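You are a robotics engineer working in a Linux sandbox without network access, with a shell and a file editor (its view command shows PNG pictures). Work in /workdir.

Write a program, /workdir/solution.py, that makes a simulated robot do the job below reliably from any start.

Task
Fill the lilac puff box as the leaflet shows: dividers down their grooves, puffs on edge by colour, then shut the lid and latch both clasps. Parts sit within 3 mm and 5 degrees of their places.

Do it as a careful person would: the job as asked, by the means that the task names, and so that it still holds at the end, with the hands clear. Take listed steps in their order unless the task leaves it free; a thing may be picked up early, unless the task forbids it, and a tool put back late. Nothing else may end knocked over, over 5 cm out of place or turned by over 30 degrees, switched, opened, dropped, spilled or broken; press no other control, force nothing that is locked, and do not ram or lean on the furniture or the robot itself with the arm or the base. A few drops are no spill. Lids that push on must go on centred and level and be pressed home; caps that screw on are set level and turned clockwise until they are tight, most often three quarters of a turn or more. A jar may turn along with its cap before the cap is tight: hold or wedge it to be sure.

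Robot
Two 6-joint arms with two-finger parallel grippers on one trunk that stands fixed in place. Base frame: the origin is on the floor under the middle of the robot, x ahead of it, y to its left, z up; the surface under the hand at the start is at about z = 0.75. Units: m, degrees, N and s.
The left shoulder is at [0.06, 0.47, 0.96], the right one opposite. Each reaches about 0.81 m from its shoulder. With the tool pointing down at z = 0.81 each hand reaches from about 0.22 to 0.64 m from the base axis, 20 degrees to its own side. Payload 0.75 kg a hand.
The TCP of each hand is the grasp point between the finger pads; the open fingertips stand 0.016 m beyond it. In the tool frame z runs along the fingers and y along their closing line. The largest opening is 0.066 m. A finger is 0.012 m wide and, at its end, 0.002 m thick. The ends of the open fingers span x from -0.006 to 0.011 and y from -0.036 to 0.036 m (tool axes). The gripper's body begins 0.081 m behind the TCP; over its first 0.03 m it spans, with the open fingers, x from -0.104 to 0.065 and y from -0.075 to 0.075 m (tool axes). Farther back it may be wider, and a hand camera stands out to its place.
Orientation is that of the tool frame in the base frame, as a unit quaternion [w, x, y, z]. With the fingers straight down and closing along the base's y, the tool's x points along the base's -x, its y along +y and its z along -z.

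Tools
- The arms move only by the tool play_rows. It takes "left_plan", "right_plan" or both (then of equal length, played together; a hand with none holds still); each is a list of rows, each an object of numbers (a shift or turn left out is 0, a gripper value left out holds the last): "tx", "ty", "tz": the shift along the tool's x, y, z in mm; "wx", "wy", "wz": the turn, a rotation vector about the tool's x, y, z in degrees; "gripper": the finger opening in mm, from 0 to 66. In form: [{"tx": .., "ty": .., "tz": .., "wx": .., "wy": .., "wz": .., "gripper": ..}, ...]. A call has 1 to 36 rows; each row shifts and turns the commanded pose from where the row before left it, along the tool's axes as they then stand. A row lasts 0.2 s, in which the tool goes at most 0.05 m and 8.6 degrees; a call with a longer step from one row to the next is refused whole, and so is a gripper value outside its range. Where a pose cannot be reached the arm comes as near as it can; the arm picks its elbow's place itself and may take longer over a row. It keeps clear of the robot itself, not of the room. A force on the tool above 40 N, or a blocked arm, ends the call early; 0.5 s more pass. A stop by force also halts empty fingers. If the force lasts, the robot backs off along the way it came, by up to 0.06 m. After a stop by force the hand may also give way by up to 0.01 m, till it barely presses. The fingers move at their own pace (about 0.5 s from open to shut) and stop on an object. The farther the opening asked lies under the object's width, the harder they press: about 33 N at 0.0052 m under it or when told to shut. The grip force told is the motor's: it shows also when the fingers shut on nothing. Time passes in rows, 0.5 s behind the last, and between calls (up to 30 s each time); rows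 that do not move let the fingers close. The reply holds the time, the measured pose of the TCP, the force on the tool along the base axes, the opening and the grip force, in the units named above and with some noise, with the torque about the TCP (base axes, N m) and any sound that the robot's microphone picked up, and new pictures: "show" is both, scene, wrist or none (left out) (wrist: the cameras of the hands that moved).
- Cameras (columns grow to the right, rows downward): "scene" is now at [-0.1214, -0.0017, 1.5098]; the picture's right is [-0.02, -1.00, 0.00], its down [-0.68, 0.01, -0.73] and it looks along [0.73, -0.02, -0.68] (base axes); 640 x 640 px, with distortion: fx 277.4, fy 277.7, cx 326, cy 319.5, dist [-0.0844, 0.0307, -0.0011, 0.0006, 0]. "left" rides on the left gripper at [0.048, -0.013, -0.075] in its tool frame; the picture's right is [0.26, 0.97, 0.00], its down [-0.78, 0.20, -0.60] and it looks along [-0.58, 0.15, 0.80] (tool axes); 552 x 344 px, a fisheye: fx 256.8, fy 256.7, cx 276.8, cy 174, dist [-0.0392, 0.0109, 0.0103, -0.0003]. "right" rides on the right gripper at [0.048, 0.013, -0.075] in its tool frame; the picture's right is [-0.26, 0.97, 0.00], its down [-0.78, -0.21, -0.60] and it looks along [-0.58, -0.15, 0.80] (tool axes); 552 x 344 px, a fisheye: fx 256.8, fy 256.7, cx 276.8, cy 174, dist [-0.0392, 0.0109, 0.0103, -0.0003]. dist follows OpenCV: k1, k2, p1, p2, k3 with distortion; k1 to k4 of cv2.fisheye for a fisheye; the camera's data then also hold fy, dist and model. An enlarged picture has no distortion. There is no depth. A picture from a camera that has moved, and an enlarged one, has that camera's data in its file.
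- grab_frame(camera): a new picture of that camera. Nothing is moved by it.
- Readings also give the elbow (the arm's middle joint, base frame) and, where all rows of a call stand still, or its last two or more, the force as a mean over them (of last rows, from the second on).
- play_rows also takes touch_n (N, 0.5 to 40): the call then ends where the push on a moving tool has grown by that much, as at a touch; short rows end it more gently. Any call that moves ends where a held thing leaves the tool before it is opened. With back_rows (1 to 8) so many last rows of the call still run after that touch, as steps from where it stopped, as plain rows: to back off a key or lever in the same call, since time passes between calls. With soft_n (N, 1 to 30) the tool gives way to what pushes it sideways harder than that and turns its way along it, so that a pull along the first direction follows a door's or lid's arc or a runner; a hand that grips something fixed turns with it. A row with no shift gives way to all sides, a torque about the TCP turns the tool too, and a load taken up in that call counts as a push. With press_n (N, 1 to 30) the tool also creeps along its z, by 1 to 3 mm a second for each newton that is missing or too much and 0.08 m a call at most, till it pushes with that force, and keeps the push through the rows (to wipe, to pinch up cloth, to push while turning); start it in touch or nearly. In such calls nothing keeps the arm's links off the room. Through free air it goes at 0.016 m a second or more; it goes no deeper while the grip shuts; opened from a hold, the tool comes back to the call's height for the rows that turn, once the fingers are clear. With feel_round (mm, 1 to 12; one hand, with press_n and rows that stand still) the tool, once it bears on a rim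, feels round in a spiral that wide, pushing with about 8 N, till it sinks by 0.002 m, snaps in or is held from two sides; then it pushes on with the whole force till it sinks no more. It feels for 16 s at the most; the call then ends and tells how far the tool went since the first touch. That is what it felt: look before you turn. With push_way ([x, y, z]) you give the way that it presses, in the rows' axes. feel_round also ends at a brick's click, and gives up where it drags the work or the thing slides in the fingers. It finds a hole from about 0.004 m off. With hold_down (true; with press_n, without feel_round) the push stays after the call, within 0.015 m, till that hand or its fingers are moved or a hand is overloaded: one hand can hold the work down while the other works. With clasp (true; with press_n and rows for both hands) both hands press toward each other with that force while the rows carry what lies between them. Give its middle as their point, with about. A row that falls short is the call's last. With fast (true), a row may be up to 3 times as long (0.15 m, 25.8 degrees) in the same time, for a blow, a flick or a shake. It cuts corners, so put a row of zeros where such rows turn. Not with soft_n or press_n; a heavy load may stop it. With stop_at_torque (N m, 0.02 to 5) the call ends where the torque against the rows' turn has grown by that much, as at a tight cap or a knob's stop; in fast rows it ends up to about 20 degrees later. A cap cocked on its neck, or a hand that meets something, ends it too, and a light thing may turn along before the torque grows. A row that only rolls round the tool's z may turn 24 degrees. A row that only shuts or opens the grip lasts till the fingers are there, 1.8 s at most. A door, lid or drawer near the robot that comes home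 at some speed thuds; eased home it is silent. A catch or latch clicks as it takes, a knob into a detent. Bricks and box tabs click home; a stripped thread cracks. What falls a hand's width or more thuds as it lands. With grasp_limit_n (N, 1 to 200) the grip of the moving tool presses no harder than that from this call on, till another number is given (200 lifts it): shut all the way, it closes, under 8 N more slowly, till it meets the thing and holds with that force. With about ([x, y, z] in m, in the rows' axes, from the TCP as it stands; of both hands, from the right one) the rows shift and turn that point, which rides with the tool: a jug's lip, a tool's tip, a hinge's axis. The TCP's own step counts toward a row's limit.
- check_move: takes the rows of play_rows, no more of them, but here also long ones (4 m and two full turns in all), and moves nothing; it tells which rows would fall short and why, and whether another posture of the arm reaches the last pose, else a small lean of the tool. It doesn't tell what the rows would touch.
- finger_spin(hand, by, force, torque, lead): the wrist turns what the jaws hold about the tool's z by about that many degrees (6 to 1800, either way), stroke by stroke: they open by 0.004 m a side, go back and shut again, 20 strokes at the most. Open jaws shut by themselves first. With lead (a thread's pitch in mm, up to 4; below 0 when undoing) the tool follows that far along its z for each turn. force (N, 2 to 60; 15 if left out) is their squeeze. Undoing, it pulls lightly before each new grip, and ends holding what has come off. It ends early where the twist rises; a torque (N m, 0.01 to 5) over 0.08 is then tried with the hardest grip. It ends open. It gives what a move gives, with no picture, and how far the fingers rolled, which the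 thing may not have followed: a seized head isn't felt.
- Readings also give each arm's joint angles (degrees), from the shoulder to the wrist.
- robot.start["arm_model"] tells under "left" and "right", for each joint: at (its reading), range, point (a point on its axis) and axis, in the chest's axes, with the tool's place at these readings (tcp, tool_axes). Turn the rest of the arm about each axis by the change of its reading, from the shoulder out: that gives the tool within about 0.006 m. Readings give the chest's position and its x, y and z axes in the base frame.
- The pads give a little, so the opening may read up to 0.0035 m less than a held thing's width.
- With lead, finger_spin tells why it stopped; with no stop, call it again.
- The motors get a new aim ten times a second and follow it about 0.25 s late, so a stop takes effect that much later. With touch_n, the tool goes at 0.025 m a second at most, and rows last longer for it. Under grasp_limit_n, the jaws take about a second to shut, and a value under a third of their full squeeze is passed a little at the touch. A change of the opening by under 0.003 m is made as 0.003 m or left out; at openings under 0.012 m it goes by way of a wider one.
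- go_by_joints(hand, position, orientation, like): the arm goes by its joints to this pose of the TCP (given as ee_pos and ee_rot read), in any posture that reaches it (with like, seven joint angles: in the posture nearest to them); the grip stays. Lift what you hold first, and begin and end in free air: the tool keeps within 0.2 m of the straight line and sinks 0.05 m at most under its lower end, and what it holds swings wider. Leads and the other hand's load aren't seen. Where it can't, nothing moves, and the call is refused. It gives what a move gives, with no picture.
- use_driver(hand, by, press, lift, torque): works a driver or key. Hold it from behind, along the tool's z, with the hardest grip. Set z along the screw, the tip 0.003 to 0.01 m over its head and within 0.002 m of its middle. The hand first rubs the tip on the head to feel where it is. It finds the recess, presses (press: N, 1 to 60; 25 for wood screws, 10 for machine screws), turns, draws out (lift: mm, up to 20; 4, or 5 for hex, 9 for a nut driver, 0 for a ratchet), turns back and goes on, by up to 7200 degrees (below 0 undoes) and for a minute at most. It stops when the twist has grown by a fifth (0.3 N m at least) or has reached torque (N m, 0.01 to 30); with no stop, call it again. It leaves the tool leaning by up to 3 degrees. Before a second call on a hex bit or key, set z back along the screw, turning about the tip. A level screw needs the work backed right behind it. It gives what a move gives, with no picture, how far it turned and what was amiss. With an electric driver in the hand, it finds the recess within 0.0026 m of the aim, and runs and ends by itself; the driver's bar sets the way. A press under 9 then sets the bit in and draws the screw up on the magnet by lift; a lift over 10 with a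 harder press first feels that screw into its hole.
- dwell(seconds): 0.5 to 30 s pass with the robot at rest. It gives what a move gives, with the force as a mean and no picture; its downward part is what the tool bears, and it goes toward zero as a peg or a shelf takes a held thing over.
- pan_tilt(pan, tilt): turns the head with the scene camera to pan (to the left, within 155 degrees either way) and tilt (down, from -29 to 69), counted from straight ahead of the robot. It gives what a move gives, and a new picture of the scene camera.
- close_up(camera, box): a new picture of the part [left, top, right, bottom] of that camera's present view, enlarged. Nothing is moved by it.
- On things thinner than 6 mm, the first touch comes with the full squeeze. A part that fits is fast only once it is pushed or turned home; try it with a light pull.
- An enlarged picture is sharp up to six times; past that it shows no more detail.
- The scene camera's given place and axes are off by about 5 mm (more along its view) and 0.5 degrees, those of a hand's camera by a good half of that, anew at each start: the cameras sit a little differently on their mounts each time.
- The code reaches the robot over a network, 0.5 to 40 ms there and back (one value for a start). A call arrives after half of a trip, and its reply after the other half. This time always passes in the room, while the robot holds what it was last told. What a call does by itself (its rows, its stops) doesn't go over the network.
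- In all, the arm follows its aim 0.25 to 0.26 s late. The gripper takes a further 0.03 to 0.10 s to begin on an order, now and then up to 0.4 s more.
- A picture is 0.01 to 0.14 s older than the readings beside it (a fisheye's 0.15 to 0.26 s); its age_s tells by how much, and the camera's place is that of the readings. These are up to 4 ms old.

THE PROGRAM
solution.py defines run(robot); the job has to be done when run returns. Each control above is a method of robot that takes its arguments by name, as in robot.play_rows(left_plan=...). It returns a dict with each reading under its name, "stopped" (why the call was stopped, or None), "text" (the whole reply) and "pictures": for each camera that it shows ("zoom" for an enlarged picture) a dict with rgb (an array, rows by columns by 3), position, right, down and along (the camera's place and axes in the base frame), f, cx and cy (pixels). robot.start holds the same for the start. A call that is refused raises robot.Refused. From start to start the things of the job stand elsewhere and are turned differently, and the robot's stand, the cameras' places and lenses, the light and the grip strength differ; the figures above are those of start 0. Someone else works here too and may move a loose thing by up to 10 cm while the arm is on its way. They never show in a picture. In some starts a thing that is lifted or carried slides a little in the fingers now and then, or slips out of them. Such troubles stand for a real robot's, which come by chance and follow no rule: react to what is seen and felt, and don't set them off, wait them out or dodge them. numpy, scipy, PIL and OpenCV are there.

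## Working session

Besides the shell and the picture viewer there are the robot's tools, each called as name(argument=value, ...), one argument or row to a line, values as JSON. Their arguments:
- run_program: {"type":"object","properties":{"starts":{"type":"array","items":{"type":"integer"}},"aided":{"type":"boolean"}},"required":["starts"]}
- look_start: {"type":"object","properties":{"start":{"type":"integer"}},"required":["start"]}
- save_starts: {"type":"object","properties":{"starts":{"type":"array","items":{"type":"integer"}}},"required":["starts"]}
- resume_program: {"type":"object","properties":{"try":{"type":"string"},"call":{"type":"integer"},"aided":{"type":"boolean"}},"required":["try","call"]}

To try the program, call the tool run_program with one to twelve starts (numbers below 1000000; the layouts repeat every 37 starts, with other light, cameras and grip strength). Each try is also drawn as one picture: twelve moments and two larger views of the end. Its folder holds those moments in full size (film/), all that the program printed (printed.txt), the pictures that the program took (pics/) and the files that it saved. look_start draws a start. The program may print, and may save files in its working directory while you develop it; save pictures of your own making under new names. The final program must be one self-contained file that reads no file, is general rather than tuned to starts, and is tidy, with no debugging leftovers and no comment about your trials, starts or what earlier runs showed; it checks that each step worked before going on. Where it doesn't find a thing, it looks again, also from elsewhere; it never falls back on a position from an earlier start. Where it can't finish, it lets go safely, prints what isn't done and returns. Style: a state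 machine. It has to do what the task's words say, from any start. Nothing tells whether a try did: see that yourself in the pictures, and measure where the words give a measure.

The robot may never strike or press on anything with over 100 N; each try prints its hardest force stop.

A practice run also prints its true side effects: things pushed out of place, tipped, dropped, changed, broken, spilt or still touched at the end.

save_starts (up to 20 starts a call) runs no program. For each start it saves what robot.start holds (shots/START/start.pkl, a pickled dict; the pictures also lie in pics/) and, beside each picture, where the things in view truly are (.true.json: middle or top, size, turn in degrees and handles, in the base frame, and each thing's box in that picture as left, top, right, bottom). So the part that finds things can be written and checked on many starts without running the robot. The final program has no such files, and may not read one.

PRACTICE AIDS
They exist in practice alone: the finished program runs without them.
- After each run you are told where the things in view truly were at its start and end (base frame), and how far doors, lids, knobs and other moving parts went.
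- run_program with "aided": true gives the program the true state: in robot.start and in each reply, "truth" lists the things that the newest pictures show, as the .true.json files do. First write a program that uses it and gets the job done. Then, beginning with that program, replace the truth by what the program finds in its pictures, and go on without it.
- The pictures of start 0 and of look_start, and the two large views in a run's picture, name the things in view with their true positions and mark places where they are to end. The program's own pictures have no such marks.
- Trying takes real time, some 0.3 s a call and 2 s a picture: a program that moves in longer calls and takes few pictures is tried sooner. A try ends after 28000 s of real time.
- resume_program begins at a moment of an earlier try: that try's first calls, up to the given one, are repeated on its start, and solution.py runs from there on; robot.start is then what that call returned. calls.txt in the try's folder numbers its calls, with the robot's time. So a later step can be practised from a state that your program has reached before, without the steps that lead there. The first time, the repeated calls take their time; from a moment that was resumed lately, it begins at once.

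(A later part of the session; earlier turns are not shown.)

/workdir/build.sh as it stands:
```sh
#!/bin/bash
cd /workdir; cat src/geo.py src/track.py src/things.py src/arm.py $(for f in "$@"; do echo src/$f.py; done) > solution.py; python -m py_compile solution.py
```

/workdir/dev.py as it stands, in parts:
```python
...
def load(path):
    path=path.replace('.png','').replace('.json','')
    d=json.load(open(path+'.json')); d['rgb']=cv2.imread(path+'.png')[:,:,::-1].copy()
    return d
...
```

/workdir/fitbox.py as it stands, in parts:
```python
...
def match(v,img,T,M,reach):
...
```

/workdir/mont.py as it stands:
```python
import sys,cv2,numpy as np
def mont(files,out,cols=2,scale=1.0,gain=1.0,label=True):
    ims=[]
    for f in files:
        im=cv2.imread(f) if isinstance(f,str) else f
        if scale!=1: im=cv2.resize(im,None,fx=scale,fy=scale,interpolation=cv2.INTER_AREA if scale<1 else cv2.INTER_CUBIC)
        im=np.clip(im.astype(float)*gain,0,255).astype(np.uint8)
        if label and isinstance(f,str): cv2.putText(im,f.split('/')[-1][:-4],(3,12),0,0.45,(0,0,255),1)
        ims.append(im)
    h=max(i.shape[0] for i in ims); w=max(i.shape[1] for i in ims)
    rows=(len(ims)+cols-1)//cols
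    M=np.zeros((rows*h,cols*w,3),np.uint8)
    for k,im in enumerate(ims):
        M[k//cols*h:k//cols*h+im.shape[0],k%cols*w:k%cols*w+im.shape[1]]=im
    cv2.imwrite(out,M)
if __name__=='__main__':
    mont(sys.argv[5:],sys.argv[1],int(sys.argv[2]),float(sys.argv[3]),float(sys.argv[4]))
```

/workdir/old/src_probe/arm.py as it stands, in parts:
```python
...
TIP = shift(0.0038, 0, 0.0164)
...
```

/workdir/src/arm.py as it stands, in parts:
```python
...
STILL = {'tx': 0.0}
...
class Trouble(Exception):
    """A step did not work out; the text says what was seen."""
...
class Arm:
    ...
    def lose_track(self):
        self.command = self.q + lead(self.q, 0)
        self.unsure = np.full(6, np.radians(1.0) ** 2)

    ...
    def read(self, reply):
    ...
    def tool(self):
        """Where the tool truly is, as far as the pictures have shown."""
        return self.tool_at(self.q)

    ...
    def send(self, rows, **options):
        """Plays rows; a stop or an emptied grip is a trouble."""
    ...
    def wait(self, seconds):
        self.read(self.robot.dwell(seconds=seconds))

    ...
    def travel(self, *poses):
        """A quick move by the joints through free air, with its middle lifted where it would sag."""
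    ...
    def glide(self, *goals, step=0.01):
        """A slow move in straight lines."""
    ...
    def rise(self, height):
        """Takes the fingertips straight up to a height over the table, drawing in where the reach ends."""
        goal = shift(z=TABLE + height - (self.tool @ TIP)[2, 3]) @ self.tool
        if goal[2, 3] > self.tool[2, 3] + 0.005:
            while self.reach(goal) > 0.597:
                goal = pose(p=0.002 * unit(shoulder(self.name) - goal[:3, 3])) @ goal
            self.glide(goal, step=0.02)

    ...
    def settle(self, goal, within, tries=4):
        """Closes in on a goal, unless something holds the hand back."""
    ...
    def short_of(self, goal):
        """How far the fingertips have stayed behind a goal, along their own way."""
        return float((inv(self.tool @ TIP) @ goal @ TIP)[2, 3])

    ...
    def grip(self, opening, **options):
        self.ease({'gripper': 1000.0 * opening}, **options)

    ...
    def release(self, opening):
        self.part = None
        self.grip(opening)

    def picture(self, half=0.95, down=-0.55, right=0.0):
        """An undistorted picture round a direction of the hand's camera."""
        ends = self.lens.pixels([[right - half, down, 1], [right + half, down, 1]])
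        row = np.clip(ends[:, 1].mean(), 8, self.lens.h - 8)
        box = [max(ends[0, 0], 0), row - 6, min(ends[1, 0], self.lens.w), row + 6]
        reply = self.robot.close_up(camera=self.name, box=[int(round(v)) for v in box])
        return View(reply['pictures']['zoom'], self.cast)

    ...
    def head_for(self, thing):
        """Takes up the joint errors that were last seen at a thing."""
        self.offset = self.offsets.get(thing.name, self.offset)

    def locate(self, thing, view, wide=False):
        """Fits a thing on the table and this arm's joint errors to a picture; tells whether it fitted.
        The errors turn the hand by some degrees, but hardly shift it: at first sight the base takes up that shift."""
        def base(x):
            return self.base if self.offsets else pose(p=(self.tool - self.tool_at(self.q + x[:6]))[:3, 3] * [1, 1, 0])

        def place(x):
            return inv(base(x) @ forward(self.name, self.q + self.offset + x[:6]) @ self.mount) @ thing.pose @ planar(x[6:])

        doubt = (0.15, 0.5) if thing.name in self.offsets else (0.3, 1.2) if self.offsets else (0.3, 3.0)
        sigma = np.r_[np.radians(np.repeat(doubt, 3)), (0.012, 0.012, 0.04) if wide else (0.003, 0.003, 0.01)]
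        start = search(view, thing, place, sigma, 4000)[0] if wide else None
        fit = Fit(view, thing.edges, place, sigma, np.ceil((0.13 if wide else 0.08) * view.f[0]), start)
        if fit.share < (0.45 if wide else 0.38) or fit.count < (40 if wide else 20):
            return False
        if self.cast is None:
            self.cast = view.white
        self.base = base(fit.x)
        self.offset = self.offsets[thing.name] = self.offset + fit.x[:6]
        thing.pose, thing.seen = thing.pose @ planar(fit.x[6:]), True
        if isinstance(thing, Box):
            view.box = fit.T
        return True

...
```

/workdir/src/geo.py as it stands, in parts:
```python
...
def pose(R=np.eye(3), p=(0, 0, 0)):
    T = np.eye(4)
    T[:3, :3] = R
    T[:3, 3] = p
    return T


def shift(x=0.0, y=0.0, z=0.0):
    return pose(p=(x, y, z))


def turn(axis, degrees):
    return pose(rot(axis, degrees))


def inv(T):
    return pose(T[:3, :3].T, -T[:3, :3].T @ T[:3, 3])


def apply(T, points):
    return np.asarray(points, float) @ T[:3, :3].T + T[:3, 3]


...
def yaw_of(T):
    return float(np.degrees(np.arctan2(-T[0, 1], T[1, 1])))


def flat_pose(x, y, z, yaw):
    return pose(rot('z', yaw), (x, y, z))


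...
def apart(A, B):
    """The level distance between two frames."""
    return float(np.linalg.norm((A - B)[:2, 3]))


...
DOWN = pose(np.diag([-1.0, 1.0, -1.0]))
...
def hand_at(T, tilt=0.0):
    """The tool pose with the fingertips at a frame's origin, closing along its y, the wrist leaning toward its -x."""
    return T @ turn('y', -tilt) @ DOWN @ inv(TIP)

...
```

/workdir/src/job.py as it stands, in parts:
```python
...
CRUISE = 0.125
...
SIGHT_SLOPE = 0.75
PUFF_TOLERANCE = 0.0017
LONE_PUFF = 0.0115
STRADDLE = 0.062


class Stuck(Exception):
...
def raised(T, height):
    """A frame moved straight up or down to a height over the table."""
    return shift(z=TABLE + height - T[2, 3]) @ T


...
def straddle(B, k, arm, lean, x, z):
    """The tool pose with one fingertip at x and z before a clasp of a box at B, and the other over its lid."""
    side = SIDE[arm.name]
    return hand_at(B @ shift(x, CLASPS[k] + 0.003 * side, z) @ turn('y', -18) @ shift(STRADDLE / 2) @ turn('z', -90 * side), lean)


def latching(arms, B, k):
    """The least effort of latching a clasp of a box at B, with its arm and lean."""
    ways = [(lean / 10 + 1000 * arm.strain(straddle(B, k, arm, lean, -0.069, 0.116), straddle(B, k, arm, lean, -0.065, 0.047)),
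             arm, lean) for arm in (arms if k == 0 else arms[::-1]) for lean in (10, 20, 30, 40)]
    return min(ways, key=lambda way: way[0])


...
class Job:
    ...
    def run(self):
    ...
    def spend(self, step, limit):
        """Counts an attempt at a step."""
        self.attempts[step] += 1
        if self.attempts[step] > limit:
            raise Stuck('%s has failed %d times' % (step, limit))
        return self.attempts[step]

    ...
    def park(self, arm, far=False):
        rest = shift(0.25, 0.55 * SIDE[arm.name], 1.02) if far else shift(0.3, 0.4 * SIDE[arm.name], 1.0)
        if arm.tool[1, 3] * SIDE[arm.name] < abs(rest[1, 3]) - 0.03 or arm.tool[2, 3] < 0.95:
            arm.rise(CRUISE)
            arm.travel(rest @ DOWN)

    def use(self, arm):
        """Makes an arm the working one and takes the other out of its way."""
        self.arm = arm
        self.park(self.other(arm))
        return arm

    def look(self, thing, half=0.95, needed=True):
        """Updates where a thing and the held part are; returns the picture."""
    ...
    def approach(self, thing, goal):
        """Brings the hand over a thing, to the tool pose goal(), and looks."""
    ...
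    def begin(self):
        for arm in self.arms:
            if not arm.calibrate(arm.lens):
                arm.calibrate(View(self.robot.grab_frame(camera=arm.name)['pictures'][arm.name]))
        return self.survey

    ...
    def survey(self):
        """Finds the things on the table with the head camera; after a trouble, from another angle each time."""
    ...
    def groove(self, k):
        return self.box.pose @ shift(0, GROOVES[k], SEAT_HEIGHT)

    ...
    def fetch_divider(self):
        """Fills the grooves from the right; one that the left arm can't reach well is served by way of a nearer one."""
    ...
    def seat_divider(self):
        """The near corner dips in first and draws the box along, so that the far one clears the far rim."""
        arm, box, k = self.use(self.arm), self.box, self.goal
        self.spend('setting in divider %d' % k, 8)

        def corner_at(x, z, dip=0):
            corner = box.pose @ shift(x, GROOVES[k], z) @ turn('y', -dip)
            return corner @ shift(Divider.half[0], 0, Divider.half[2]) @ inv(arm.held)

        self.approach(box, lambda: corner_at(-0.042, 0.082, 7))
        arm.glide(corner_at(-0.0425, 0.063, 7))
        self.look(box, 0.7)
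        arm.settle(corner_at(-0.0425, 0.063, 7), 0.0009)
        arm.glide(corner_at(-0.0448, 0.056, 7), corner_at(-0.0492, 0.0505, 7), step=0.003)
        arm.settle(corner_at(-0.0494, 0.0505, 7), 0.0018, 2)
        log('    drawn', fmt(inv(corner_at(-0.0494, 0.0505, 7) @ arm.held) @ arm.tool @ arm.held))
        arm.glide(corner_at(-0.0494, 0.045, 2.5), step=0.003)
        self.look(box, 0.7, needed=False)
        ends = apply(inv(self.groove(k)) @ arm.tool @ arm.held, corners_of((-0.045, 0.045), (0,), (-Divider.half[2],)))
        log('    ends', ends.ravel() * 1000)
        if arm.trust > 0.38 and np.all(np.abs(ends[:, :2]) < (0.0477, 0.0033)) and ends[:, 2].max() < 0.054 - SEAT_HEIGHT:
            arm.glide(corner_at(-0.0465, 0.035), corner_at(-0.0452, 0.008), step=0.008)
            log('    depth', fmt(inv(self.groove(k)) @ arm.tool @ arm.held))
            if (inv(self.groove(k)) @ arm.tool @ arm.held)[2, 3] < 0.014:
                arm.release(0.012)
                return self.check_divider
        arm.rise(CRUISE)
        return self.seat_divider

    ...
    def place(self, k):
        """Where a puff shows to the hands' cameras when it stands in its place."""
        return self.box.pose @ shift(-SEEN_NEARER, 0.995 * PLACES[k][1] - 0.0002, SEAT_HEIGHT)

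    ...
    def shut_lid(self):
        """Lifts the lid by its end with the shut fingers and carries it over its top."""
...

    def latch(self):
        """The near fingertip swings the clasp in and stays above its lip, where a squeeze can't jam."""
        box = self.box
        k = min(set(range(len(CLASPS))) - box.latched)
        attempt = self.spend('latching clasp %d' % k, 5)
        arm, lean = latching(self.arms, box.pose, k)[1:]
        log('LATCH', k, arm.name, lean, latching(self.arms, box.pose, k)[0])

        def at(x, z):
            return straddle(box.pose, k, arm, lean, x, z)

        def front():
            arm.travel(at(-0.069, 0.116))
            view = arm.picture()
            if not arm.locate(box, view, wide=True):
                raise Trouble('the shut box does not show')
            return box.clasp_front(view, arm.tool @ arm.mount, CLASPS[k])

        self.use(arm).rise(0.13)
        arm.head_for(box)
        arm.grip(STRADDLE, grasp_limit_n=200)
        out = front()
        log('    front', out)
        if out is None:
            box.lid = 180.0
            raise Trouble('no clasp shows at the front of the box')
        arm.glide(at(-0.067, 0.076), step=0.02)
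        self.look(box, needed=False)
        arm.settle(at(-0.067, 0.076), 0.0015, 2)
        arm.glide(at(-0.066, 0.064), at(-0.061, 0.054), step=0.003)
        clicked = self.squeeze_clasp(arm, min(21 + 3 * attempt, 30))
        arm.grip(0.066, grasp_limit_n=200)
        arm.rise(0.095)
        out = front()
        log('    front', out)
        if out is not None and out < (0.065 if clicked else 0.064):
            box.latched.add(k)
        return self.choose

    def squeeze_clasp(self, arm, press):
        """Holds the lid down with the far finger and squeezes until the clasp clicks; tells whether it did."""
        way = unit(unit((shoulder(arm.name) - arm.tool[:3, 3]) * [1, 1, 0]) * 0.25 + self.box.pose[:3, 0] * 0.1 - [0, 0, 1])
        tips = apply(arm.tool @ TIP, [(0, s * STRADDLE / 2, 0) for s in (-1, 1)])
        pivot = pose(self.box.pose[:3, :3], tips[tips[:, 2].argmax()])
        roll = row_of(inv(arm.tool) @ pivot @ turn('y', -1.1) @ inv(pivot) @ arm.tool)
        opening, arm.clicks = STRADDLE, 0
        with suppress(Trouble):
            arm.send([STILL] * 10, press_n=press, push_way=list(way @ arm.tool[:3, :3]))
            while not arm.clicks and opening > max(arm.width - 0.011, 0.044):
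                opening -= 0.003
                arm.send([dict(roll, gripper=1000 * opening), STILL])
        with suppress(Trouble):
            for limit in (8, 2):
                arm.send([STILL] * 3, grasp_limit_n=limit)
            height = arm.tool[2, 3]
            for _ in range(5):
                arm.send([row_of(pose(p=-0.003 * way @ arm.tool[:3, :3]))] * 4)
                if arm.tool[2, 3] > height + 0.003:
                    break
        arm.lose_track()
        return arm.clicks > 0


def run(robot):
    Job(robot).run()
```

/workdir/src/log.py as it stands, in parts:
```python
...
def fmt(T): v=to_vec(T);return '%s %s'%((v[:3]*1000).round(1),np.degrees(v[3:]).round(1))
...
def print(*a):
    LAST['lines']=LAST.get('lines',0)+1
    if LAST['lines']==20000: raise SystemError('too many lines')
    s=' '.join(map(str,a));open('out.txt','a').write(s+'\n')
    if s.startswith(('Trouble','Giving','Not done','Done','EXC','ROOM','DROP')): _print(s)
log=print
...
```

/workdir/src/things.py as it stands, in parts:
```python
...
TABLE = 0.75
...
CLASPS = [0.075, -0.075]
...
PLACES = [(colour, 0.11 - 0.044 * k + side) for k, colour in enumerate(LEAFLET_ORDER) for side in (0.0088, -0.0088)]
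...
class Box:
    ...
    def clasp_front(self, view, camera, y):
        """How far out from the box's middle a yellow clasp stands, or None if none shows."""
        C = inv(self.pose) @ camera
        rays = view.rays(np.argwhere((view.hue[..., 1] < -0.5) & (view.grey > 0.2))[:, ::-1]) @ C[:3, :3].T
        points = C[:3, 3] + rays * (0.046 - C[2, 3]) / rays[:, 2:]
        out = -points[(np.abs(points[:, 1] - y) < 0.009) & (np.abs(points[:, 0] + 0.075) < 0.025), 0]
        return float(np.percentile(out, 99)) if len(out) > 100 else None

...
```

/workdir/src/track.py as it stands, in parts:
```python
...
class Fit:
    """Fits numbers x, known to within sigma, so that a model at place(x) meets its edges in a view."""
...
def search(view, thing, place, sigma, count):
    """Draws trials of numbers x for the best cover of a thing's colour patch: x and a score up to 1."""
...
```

```bash
cd /workdir && cat > t58.py <<'E'
import re,glob,numpy as np,sys
np.set_printoptions(precision=2,suppress=True,linewidth=200)
rows=[];first=[];corr=[]
for f in sorted(sum((glob.glob(f'runs/{p}*/out.txt') for p in sys.argv[1:]),[])):
    s=open(f).read()
    if 'Done: the box' not in s or 'TRUE P9' not in s: continue
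    seen={};new=None
    for l in s.split('\n'):
        m=re.match(r'AT (\w+) (\d+)',l)
        if m: new=int(m[2])
        if l.startswith('CORRECT'): wascorr=True
        if l.startswith('STATE fetch_puff'): wascorr=False
        m=re.match(r'SEEN (\w+) (\d+) \[(.*?)\]',l)
        if m:
            k=int(m[2]);v=np.array(m[3].split(),float)[:2];seen[k]=(m[1],v)
            if k==new: (corr if wascorr else first).append((m[1]=='left',k%2,*v));new=None
    pre=re.search(r'TRACE shut_lid.*puffs (.*) mean',s);pre=np.array(pre[1].split(),float) if pre else np.full(10,np.nan)
    lid=re.search(r'LID (\w+)',s)[1]
    for m in re.finditer(r'TRUE P(\d+) \[(.*?)\]',s):
        k=int(m[1]);rows.append((seen[k][0]=='left',k,*seen[k][1],*np.array(m[2].split(),float)[:2],pre[k] if len(pre)==10 else np.nan,lid=='left'))
R=np.array(rows,float);print(len(R),'puffs')
for name,m in(('all',R[:,0]>-1),('left',R[:,0]==1),('right',R[:,0]==0),('even',R[:,1]%2==0),('odd',R[:,1]%2==1),('lidL',R[:,7]==1),('lidR',R[:,7]==0),('k<4',R[:,1]<4),('k>5',R[:,1]>5)):
    r=R[m];d=r[:,4:6]-r[:,2:4];print('%6s'%name,len(r),'seen',r[:,2:4].mean(0),r[:,2:4].std(0),'true',r[:,4:6].mean(0),r[:,4:6].std(0),'diff',d.mean(0),d.std(0),'pre-seen %.2f %.2f'%(np.nanmean(r[:,6]-r[:,2]),np.nanstd(r[:,6]-r[:,2])),'slope',[round(np.polyfit(r[:,2+i],r[:,4+i],1)[0],2) for i in(0,1)])
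for n,A in(('first',np.array(first,float)),('corr',np.array(corr,float))):
    for a in(0,1):
        for e in(0,1):
            r=A[(A[:,0]==a)&(A[:,1]==e)][:,2:]
            if len(r): print(n,'left' if a else 'right','odd' if e else 'even',len(r),'med',np.median(r,0),'mad',1.48*np.median(abs(r-np.median(r,0)),0),'>1.7: %.2f >1.3: %.2f'%((np.linalg.norm(r,axis=1)>1.7).mean(),(np.linalg.norm(r,axis=1)>1.3).mean()))
E
python t58.py 036 037 038 042
```

```text
160 puffs
   all 160 seen [ 0.08 -0.05] [0.75 0.7 ] true [ 0.13 -0.27] [0.95 0.88] diff [ 0.05 -0.22] [0.63 0.53] pre-seen 0.57 0.62 slope [np.float64(0.95), np.float64(0.99)]
  left 124 seen [ 0.09 -0.11] [0.75 0.7 ] true [ 0.12 -0.33] [0.93 0.87] diff [ 0.03 -0.22] [0.61 0.51] pre-seen 0.51 0.61 slope [np.float64(0.94), np.float64(1.0)]
 right 36 seen [0.06 0.17] [0.75 0.65] true [ 0.2  -0.04] [1.02 0.87] diff [ 0.14 -0.21] [0.7 0.6] pre-seen 0.78 0.61 slope [np.float64(0.99), np.float64(0.97)]
  even 80 seen [ 0.13 -0.02] [0.73 0.73] true [ 0.22 -0.27] [0.97 0.9 ] diff [ 0.09 -0.24] [0.65 0.53] pre-seen 0.54 0.64 slope [np.float64(0.99), np.float64(1.0)]
   odd 80 seen [ 0.03 -0.07] [0.77 0.67] true [ 0.05 -0.26] [0.92 0.85] diff [ 0.02 -0.19] [0.61 0.53] pre-seen 0.59 0.61 slope [np.float64(0.9), np.float64(0.98)]
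  lidL 110 seen [ 0.08 -0.07] [0.7 0.7] true [ 0.2  -0.38] [0.85 0.81] diff [ 0.12 -0.31] [0.58 0.52] pre-seen 0.54 0.61 slope [np.float64(0.9), np.float64(0.9)]
  lidR 50 seen [ 0.1 -0. ] [0.85 0.7 ] true [-0.01 -0.01] [1.12 0.95] diff [-0.11 -0.  ] [0.71 0.5 ] pre-seen 0.62 0.66 slope [np.float64(1.02), np.float64(1.17)]
   k<4 64 seen [-0.23 -0.05] [0.71 0.61] true [-0.12 -0.32] [0.99 0.91] diff [ 0.11 -0.27] [0.68 0.53] pre-seen 0.70 0.54 slope [np.float64(1.01), np.float64(1.24)]
   k>5 64 seen [ 0.08 -0.06] [0.65 0.77] true [ 0.09 -0.3 ] [0.88 0.87] diff [ 0.01 -0.24] [0.64 0.57] pre-seen 0.48 0.71 slope [np.float64(0.94), np.float64(0.87)]
first right even 27 med [-0.2 -0.5] mad [0.59 0.89] >1.7: 0.26 >1.3: 0.41
first right odd 31 med [-0.3  0.4] mad [0.89 0.59] >1.7: 0.16 >1.3: 0.35
first left even 61 med [ 0.  -0.1] mad [0.89 0.74] >1.7: 0.15 >1.3: 0.31
first left odd 60 med [0.15 0.2 ] mad [0.96 0.74] >1.7: 0.20 >1.3: 0.35
corr right even 15 med [0.  0.1] mad [1.18 1.33] >1.7: 0.33 >1.3: 0.53
corr right odd 8 med [0.1  0.45] mad [0.59 0.67] >1.7: 0.12 >1.3: 0.25
corr left even 19 med [0.3 0.1] mad [1.04 0.59] >1.7: 0.11 >1.3: 0.47
corr left odd 26 med [-0.25 -0.1 ] mad [1.11 0.74] >1.7: 0.31 >1.3: 0.42
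```

```bash
cd /workdir && for r in runs/03[678]* runs/042*; do grep -q "Done: the box" $r/out.txt && echo $(basename $r) $(grep "^LID" $r/out.txt | cut -c1-9) $(grep "TRUE mean" $r/out.txt | cut -c22-) $(grep "TRUE P" $r/out.txt | tr -d '[]' | awk '{x+=$3;y+=$4;n++} END{if(n)printf "%.2f %.2f",x/n,y/n}') $(grep "^END" $r/out.txt | cut -c14-); done
```

```text
038_start12 LID left [ 0.14 -0.41 0. ] 0.47 -0.72 x [416.8 110.1 750. ] [ 0. 0. -4.]
038_start17 LID left [-0.09 -0.1 0. ] 0.49 -0.20 x [449.5 69.7 750. ] [ 0. 0. -2.8]
038_start20 LID left [ 0.92 -0.24 0. ] 0.48 -0.58 x [421.1 54.4 750. ] [ 0. 0. -2.9]
038_start26 LID right [0.04 0.78 0. ] 0.47 0.27 x [359.4 -12.7 750. ] [ 0. 0. 18.8]
038_start3 LID left [ 1.24 -0.31 0. ] 0.16 0.08 x [377.9 37.3 750. ] [ 0. 0. -10.8]
042_start11 LID right [-0.24 0.68 0. ] 0.06 0.49 [365.1 84. 750. ] [ 0. 0. 24.2]
042_start15 LID left [ 0.3 -0.9 0. ] 0.20 0.11 x [377.2 76.5 750. ] [ 0. 0. -18.]
042_start16 LID left [ 0.43 -0.15 0. ] 0.14 -0.26 x [404.1 54.8 750. ] [ 0. 0. -13.8]
042_start19 LID left [ 0.37 -0.17 0. ] 0.03 -0.68 x [382. 102.4 750. ] [ 0. 0. -11.]
042_start21 LID left [-0.22 -0.57 0. ] 0.97 -0.79 x [396.8 157.2 750. ] [ 0. 0. -6.6]
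042_start22 LID right [0.43 0.06 0. ] 0.27 -0.65 [358.5 127.5 750. ] [ 0. 0. 17.5]
042_start24 LID right [-0.09 0.47 0. ] -0.09 0.34 [378.1 104.8 750. ] [ 0. 0. 16.4]
042_start29 LID right [ 0.52 -0.75 0. ] -0.76 -0.48 x [383.1 150.8 750. ] [ 0. 0. 33.7]
042_start31 LID left [-0.53 0.37 0. ] -0.61 0.19 x [517. 105.4 750. ] [ 0. 0. -6.4]
042_start32 LID left [0.3 0.04 0. ] 0.29 -1.00 x [348.1 159.9 750. ] [ 0. 0. -0.4]
042_start4 LID left [ 0.31 -0.67 0. ] -0.41 -0.36 [355.2 102. 750. ] [ 0. 0. -12.]
```

```bash
cd /workdir && python mont.py v/a.png 3 0.9 1 runs/042_start21/d006.jpg runs/042_start21/d009.jpg runs/042_start21/d012.jpg; for r in runs/042*; do echo $(basename $r) $(grep -c "STATE seat_divider" $r/out.txt) $(grep -c "STATE fetch_divider" $r/out.txt) corr $(grep -c CORRECT $r/out.txt) latch $(grep -c "^LATCH" $r/out.txt) aside $(grep -c "STATE lay_aside" $r/out.txt); done; n=$(grep -n "^LATCH 1" runs/042_start31/out.txt | head -1 | cut -d: -f1); sed -n "$n,$((n+32))p" runs/042_start31/out.txt | cut -c1-150
```

```text
042_start11 6 6 corr 2 latch 2 aside 0
042_start15 5 5 corr 4 latch 2 aside 0
042_start16 6 5 corr 5 latch 2 aside 0
042_start19 5 5 corr 5 latch 2 aside 0
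042_start21 7 5 corr 5 latch 2 aside 0
042_start22 6 5 corr 1 latch 2 aside 0
042_start23 0 26 corr 0 latch 0 aside 0
042_start24 5 5 corr 4 latch 2 aside 0
042_start29 7 5 corr 3 latch 2 aside 0
042_start31 5 5 corr 1 latch 3 aside 0
042_start32 5 5 corr 2 latch 2 aside 0
042_start4 5 5 corr 2 latch 2 aside 0
LATCH 1 left 10 1.0
  168 l box ok {'wide': True} s 0.88 n 74 moved [-2.9  1.4  0.2] tip [-40.1 -75.5 127.6] [  5.9 -22.  -90.9]
    front 0.07598013830975188
     near [-65.  -70.   77.3] far [ -6.3 -69.6  96. ] al 17.6 w 61.6 0.1 F [ 0.  -1.   3.1]
  169 l box ok  s 0.86 n 68 moved [ 1.3 -0.2 -0.1] tip [-36.4 -69.5  85.9] [  6.3 -21.6 -90.2]
     near [-66.7 -68.5  75. ] far [ -8.  -68.3  93.7] al 17.7 w 61.6 0.1 F [-3.6  3.7  0.4]
     near [-61.4 -73.7  55.9] far [ -2.8 -73.7  74.9] al 18.0 w 61.6 0.4 F [-8.5  5.8  2.7]
    P near [-49.9 -80.7  51.1] far [  8.2 -80.2  74. ] al 21.5 w 62.4 2.5 F [-5.5  2.7 17.2]
    59.0 near [-48.3 -80.9  50.3] far [  8.6 -80.3  73.9] al 22.5 w 61.6 6.6 F [-4.2  2.  25.6]
  heard click
    55.9 near [-45.7 -81.2  49.6] far [  9.3 -80.4  73.9] al 23.9 w 60.1 12.6 F [-3.  -0.2 24.9]
     near [-45.8 -81.4  49.7] far [  9.4 -80.5  74.4] al 24.1 w 60.5 6.3 F [-2.9  0.4 25.8]
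     near [-45.6 -81.6  49.6] far [  9.6 -80.6  74.4] al 24.3 w 60.5 3.4 F [-2.8  0.3 25.9]
     near [-45.9 -81.5  49.9] far [  9.5 -80.7  74.2] al 23.7 w 60.5 4.1 F [-3.5  1.4 13. ]
     near [-47.7 -79.4  51.3] far [  7.7 -79.4  74.6] al 22.8 w 60.1 3.0 F [-1.3 -0.6  6.3]
     near [-50.8 -76.9  52.8] far [  4.8 -77.   74.6] al 21.5 w 59.7 1.6 F [-1.8  0.2  3.3]
     near [-51.3 -74.7  55.6] far [  1.  -74.7  74.9] al 20.3 w 55.8 0.1 F [ 3.4 -2.9 -1.7]
     near [-56.8 -73.9  53.5] far [  4.7 -73.9  75.9] al 20.1 w 65.5 0.0 F [ 2.9 -2.3 -2. ]
  170 l box ok {'wide': True} s 0.69 n 74 moved [ 9.  18.5  1.2] tip [-48.6 -86.3 124.7] [  6.3 -21.7 -91.1]
    front None
STATE latch call 679 t 1014 goal 10
TRACE latch box [503. 114. 779.] -8.1 tilt 0 div 0.8 puffs 0 1 1 1 1 1 -0 0 0 1 mean 0.7
LATCH 1 left 10 1.0
  171 l box ok {'wide': True} s 0.93 n 96 moved [ -1.6 -24.1   0.3] tip [-38.3 -47.1 126.2] [  6.2 -22.1 -90.5]
    front 0.06217817874331969
     near [-67.2 -72.4  76.6] far [ -8.6 -72.2  95.7] al 18.1 w 61.6 0.1 F [-7.3  6.9  1.5]
  172 l box ok  s 0.88 n 65 moved [ 0.9  1.4 -0.2] tip [-38.2 -73.3  84.7] [  6.7 -22.  -90.4]
     near [-68.4 -73.   75.4] far [ -9.8 -73.2  94.4] al 17.9 w 61.6 0.0 F [ 2.1 -2.7 -4.7]
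     near [-67.6 -73.2  75.2] far [ -9.1 -73.5  94.4] al 18.2 w 61.6 0.0 F [ 8.3 -8.1 -3.4]
     near [-60.4 -73.8  55. ] far [ -2.  -74.   74.3] al 18.3 w 61.6 0.1 F [-8.   6.   2.6]
    P near [-49.6 -80.7  50.3] far [  8.3 -80.1  73.6] al 22.0 w 62.4 2.9 F [-6.3  3.5 18.5]
    59.0 near [-48.7 -81.1  49.5] far [  8.9 -80.2  73.6] al 22.7 w 62.4 13.1 F [-7.5  3.2 28.7]
    55.9 near [-48.2 -81.4  49. ] far [  7.2 -81.   73.4] al 23.8 w 60.5 16.3 F [-6.8  3.3 28.9]
```

View /workdir/v/a.png

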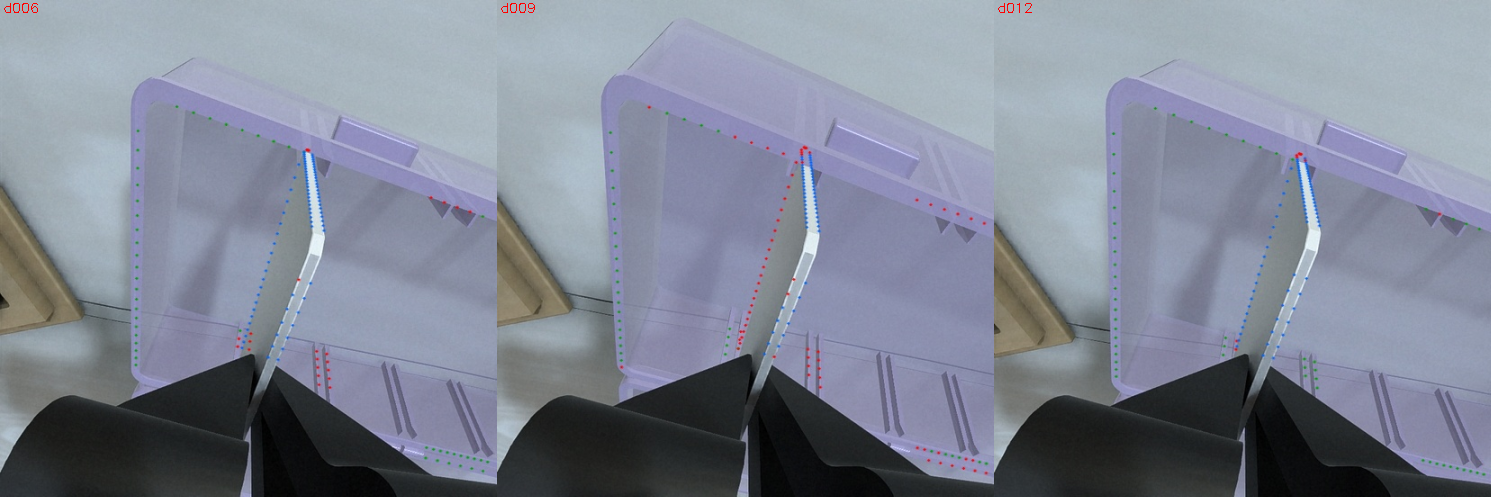

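```bash
cd /workdir && python - <<'E'
def sub(f,a,b):
    s=open(f).read();assert s.count(a)==1,(a,s.count(a));open(f,'w').write(s.replace(a,b))
sub('src/arm.py','''        start = search(view, thing, place, sigma, 4000)[0] if wide else None
        fit = Fit(view, thing.edges, place, sigma, np.ceil((0.13 if wide else 0.08) * view.f[0]), start)
''','''        starts = [None] + [search(view, thing, place, sigma, 4000)[0] for _ in range(2 * wide)]
        fit = max((Fit(view, thing.edges, place, sigma, np.ceil((0.13 if wide else 0.08) * view.f[0]), start) for start in starts),
                  key=lambda fit: fit.share * min(fit.count, 40))
''')
sub('src/job.py','''            arm.glide(corner_at(-0.0465, 0.035), corner_at(-0.0452, 0.008), step=0.008)
            log('    depth', fmt(inv(self.groove(k)) @ arm.tool @ arm.held))
            if (inv(self.groove(k)) @ arm.tool @ arm.held)[2, 3] < 0.014:
                arm.release(0.012)
                return self.check_divider
''','''            for goal in (corner_at(-0.0463, 0.031), corner_at(-0.0452, 0.008)):
                arm.glide(goal, step=0.008)
                log('    depth', fmt(inv(goal @ arm.held) @ arm.tool @ arm.held))
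                if arm.short_of(goal) > 0.009:
                    break
            else:
                arm.release(0.012)
                return self.check_divider
''')
sub('src/job.py',"0.995 * PLACES[k][1] - 0.0002","0.995 * PLACES[k][1]")
sub('src/job.py',"PUFF_TOLERANCE = 0.0017","PUFF_TOLERANCE = 0.0015")
sub('src/job.py','''        arm.glide(at(-0.067, 0.076), step=0.02)
        self.look(box, needed=False)
        arm.settle(at(-0.067, 0.076), 0.0015, 2)
        arm.glide(at(-0.066, 0.064), at(-0.061, 0.054), step=0.003)
        clicked = self.squeeze_clasp(arm, min(21 + 3 * attempt, 30))
        arm.grip(0.066, grasp_limit_n=200)
        arm.rise(0.095)
        out = front()
        log('    front', out)
        if out is not None and out < (0.065 if clicked else 0.064):
            box.latched.add(k)
        return self.choose
''','''        if out < (0.065 if self.attempts['click of clasp %d' % k] else 0.064):
            box.latched.add(k)
            return self.choose
        attempt = self.spend('latching clasp %d' % k, 5)
        arm.glide(at(-0.067, 0.076), step=0.02)
        self.look(box, needed=False)
        arm.settle(at(-0.067, 0.076), 0.0015, 2)
        arm.glide(at(-0.066, 0.064), at(-0.061, 0.054), step=0.003)
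        self.attempts['click of clasp %d' % k] = self.squeeze_clasp(arm, min(21 + 3 * attempt, 30))
        arm.grip(0.066, grasp_limit_n=200)
        arm.rise(0.095)
        return self.latch
''')
E
grep -h "depth" runs/042*/out.txt | awk '{print $4}' | tr -d ']' | sort -n | awk '{a[NR]=$1} END{print a[1],a[int(NR/2)],a[NR-2],a[NR-1],a[NR]}'; grep -h "depth" runs/042*/out.txt | tr -d '[]' | awk '{print $4}' | sort -n | tail -5;  grep -h "front" runs/03[5-8]*/out.txt runs/042*/out.txt | awk '{printf "%.1f\n",$2*1000}' | sort -n | uniq -c | awk '{printf "%s:%s ",$2,$1}'
```

```text
-2.6 -0.5 5. 5.2 6.1
5.9
6.1
6.1
6.4
7.2
0.0:1 61.8:1 61.9:1 62.0:7 62.1:9 62.2:13 62.3:10 62.4:6 62.5:4 72.9:1 73.1:1 73.2:2 73.4:3 73.5:1 73.7:2 73.8:2 73.9:3 74.0:1 74.2:3 74.4:1 74.5:1 74.6:2 74.7:2 75.0:1 75.1:1 75.2:1 75.3:3 75.4:1 75.6:2 75.7:1 75.8:4 75.9:1 76.0:3 76.1:1 76.2:2 76.6:1 76.9:1 77.0:1 77.6:1 
```

```bash
cd /workdir && python - <<'E'
s=open('src/job.py').read()
a=s.index('    def latch(self):');b=s.index('    def squeeze_clasp')
s=s[:a]+'''    def latch(self):
        """Looks at a clasp and, while it stands out, swings it in with the near fingertip, above its lip where that can't jam."""
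        box = self.box
        k = min(set(range(len(CLASPS))) - box.latched)
        arm, lean = latching(self.arms, box.pose, k)[1:]
        log('LATCH', k, arm.name, lean, latching(self.arms, box.pose, k)[0])

        def at(x, z):
            return straddle(box.pose, k, arm, lean, x, z)

        self.use(arm).rise(0.095 if apart(arm.tool @ TIP, at(-0.069, 0) @ TIP) < 0.04 else 0.13)
        arm.head_for(box)
        if arm.width < STRADDLE - 0.002:
            arm.grip(STRADDLE, grasp_limit_n=200)
        arm.travel(at(-0.069, 0.116))
        view = arm.picture()
        out = box.clasp_front(view, arm.tool @ arm.mount, CLASPS[k]) if arm.locate(box, view, wide=True) else None
        log('    front', out)
        if out is None:
            box.lid = 0 if self.attempts['latching clasp 0'] else 180.0
            raise Trouble('no clasp shows at the front of the box')
        if out < LATCHED:
            box.latched.add(k)
            return self.choose
        press = min(21 + 3 * self.spend('latching clasp %d' % k, 5), 30)
        arm.grip(STRADDLE)
        arm.glide(at(-0.067, 0.076), step=0.02)
        self.look(box, needed=False)
        arm.settle(at(-0.067, 0.076), 0.0015, 2)
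        arm.glide(at(-0.066, 0.064), at(-0.061, 0.054), step=0.003)
        self.squeeze_clasp(arm, press)
        arm.grip(0.066, grasp_limit_n=200)
        return self.latch

'''+s[b:]
s=s.replace("STRADDLE = 0.062\n","STRADDLE = 0.062\nLATCHED = 0.064\n")
s=s.replace("until the clasp clicks; tells whether it did.","until the clasp clicks.").replace("        arm.lose_track()\n        return arm.clicks > 0\n","        arm.lose_track()\n")
open('src/job.py','w').write(s)
E
grep -n "def grip" -A3 src/arm.py
```

```text
219:    def grip(self, opening, **options):
220-        self.ease({'gripper': 1000.0 * opening}, **options)
221-
222-    def take(self, part, place, thickest=None):
```

```bash
cd /workdir && python - <<'E'
def sub(f,a,b):
    s=open(f).read();assert s.count(a)==1,(a,s.count(a));open(f,'w').write(s.replace(a,b))
sub('src/job.py','''        self.use(arm).rise(0.095 if apart(arm.tool @ TIP, at(-0.069, 0) @ TIP) < 0.04 else 0.13)
        arm.head_for(box)
        if arm.width < STRADDLE - 0.002:
            arm.grip(STRADDLE, grasp_limit_n=200)
''','''        self.use(arm).rise(0.13)
        arm.head_for(box)
        arm.grip(0.066, grasp_limit_n=200)
''')
E
cat > t59.py <<'E'
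from lib import *
import re
CASES=[]
for f in sorted(glob.glob('runs/040*/cases.pkl')):
    r=f.split('/')[1];L=log(r+'/')
    for c in pickle.load(open(f,'rb')):
        c['run']=r;c['e']=[L[n] for n in c['nos']];CASES.append(c)
if __name__=='__main__':
  for n,c in enumerate(CASES):
    P=c['e'][0]['poses1'];o=''
    for x in c['odd']:
        th=min(('box','rack'),key=lambda k:np.linalg.norm(P[k][:2,3]-x['centre'][:2]));p=apply(inv(P[th]),x['centre'])*1000
        o+=' | %s %4.0f %4.0f z%3.0f yaw %4.0f tilt %d'%(th,*p,(x['yaw']-yaw_of(P[th])+180)%180-90,x['tilt'])
    print(n,c['run'][9:],c['nos'][0],len(c['known']),o)
E
python t59.py
```

```text
0 1 4 0  | rack   31 -191 z  1 yaw   14 tilt 90
1 1 16 1  | box   -6  -92 z 55 yaw    1 tilt 130
2 1 20 2  | rack   -6   -3 z 35 yaw    0 tilt 0
3 1 24 3  | rack   -5   34 z 35 yaw    0 tilt 1
4 1 28 4  | rack   29   14 z 44 yaw   -0 tilt 45
5 10 4 0  | box  -31  141 z 22 yaw    2 tilt 37
6 10 8 1  | box    3   27 z  5 yaw  -90 tilt 90
7 10 13 2  | box   -3   12 z  8 yaw   12 tilt 90
8 10 24 3  | box    2   -0 z 36 yaw    1 tilt 0
9 10 28 4  | rack   27   11 z 25 yaw  -68 tilt 90
10 13 10 0  | rack    5  -37 z 44 yaw   -0 tilt 13
11 13 14 1  | rack   46 -130 z  6 yaw    1 tilt 101
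12 13 18 2  | rack    3 -161 z  4 yaw  -11 tilt 97
13 13 22 3  | rack   15 -181 z  5 yaw  -12 tilt 83
14 14 4 0  | rack    5  -77 z 35 yaw   -1 tilt 1
15 14 18 1  | box   -3  -17 z 24 yaw   88 tilt 90
16 14 22 2  | rack    5   37 z 35 yaw   -0 tilt 1
17 14 26 3  | rack   13  -50 z 25 yaw   86 tilt 90
18 18 5 0  | box   -4  -83 z  5 yaw  -90 tilt 90
19 18 9 1  | rack    3  -44 z 35 yaw   -1 tilt 0
20 18 13 2  | rack   16 -132 z 15 yaw   -1 tilt 91
21 18 17 3  | rack    4   32 z 35 yaw   -1 tilt 3
22 2 17 0  | box   -3   -1 z 74 yaw   -1 tilt 13
23 2 42 1  | rack    3   18 z 25 yaw    9 tilt 90 | box   -6    1 z  5 yaw   81 tilt 90
24 27 25 0  | box  -12    3 z  5 yaw   87 tilt 90
25 27 29 1  | rack    9   -6 z 35 yaw   -2 tilt 0
26 27 33 2  | box   99   28 z 55 yaw   88 tilt 89
27 27 37 3  | rack   11   13 z 40 yaw   -1 tilt 48
28 5 4 0  | rack   -2  -72 z 35 yaw    1 tilt 0
29 5 8 1  | rack   -2  -34 z 35 yaw    0 tilt 1
30 5 12 2  | rack   -3    6 z 35 yaw   -0 tilt 0
31 5 16 3  | rack   -3   43 z 35 yaw   -0 tilt 1
32 5 20 4  | rack   95  -58 z  6 yaw   90 tilt 83
33 6 29 0  | rack   16 -132 z  6 yaw    0 tilt 101
34 6 33 1  | rack   99 -140 z  4 yaw   40 tilt 97
35 7 17 0  | rack   -9  -35 z 35 yaw   -0 tilt 0
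36 7 21 1  | rack   33 -120 z 16 yaw   -0 tilt 110
37 7 25 2  | rack  -11   41 z 35 yaw   -0 tilt 1
38 7 29 3  | box   61  170 z  1 yaw  -16 tilt 90
39 8 4 0  | rack    0  -73 z 35 yaw    1 tilt 0
40 8 8 1  | box    7  -17 z 33 yaw  -86 tilt 100
41 8 12 2  | box   74   38 z 57 yaw   90 tilt 92
```

```bash
cd /workdir && python - <<'E'
from t59 import *
import subprocess
fs=[]
for n in (0,1,4,5,6,10,11,26):
    c=CASES[n];fs.append('runs/%s/c%03d.jpg'%(c['run'],c['nos'][0]))
subprocess.run(['python','mont.py','v/a.png','4','0.7','1']+fs)
E
```

```text
(no output)
```

View /workdir/v/a.png

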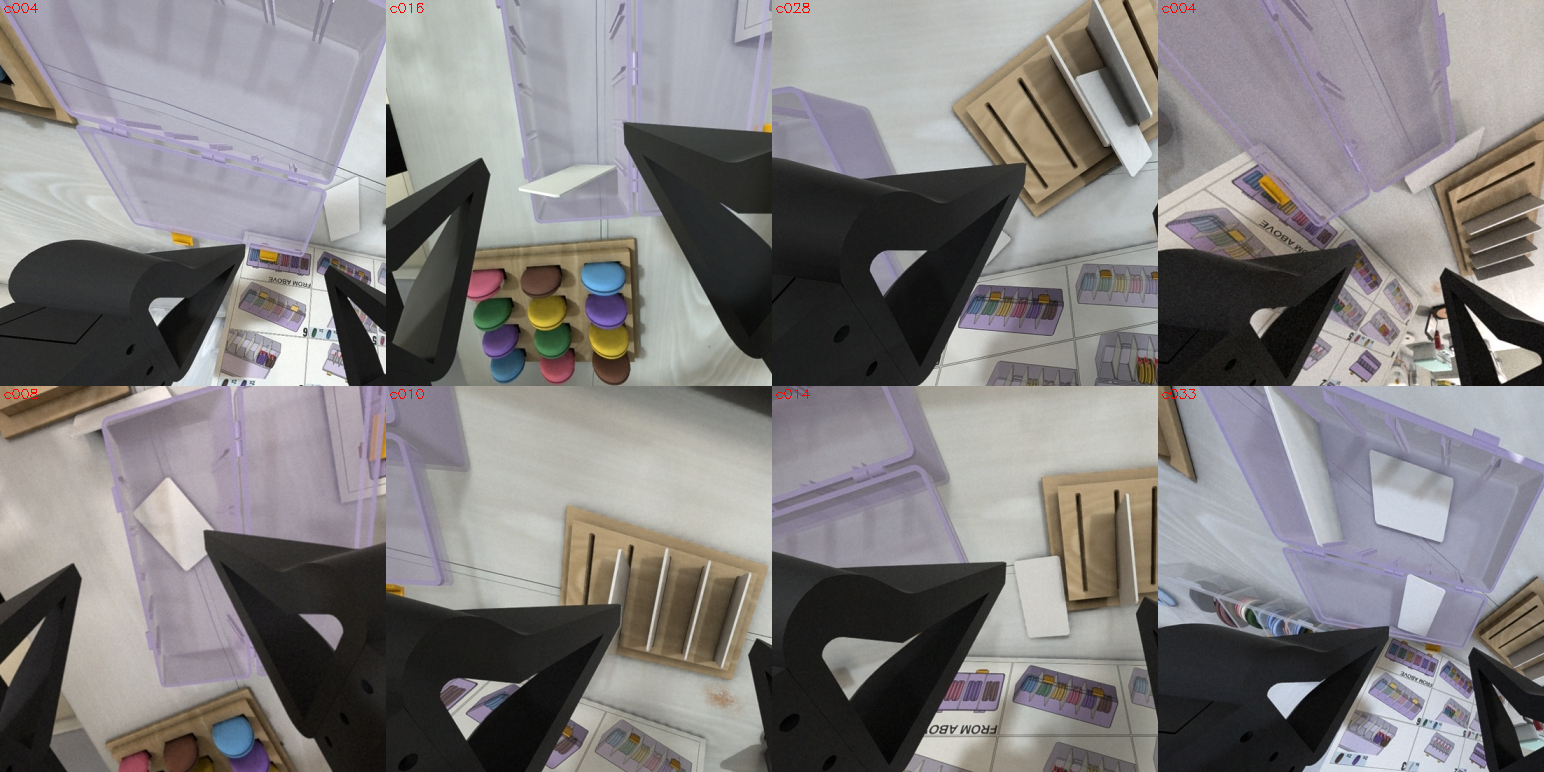

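```bash
cd /workdir && cat > src/p11.py <<'E'

def truth_now(robot):
    t=robot.grab_frame(camera='scene').get('truth',[]);return t['things'] if isinstance(t,dict) else t
def probe(job):
    job.begin();job.survey();job.fetch_divider();arm=job.arm;rack=job.rack
    spot=shift(-0.16)@rack.pose if rack.pose[0,3]>0.43 else shift(y=0.19)@rack.pose
    spot=pose(p=spot[:3,3]);arm.rise(CRUISE)
    arm.travel(spot@shift(z=0.1)@turn('x',25)@inv(arm.held));arm.glide(spot@shift(z=0.03)@turn('x',25)@inv(arm.held));arm.release(0.05);arm.rise(CRUISE)
    for n,(force,off,depth) in enumerate(((8,0.0,0.002),(8,0.025,0.002),(16,0.025,0.001))):
        job.park(arm,far=True)
        x=min((x for x in truth_now(job.robot) if x['name']=='divider'),key=lambda x:x['centre'][2]);print('Done lies',x['centre'],x['yaw'],x['tilt'],x['size'])
        P=flat_pose(*x['centre'][:2],TABLE,(x['yaw']+180)%180-90)
        job.approach(rack,lambda:hand_at(raised(rack.pose,0.16),10));arm.grip(0.066)
        at=lambda z:hand_at(P@shift(off,0,z))
        arm.travel(at(CRUISE));arm.glide(at(0.01),step=0.02);arm.settle(at(0.01),0.001);arm.glide(at(-depth),step=0.003);arm.settle(at(-depth),0.001,2)
        print('Done at',fmt(inv(P)@arm.tool@TIP@DOWN),arm.force)
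        arm.send([{'gripper':0},STILL],grasp_limit_n=force);arm.wait(1.5);w=arm.width
        arm.glide(at(0.03),step=0.005);w2=arm.width;v=arm.picture();cv2.imwrite('e%d.jpg'%n,v.rgb[:,:,::-1])
        arm.travel(at(0.2));arm.travel(at(0.2)@turn('y',-70));v=arm.picture();cv2.imwrite('f%d.jpg'%n,v.rgb[:,:,::-1])
        print('Done widths',w,w2,arm.width,arm.squeeze)
        arm.travel(at(0.2));arm.glide(at(0.004),step=0.02);arm.grip(0.066);arm.rise(CRUISE)
def _score(r): pass
E
./build.sh job log p11
```

```text
(no output)
```

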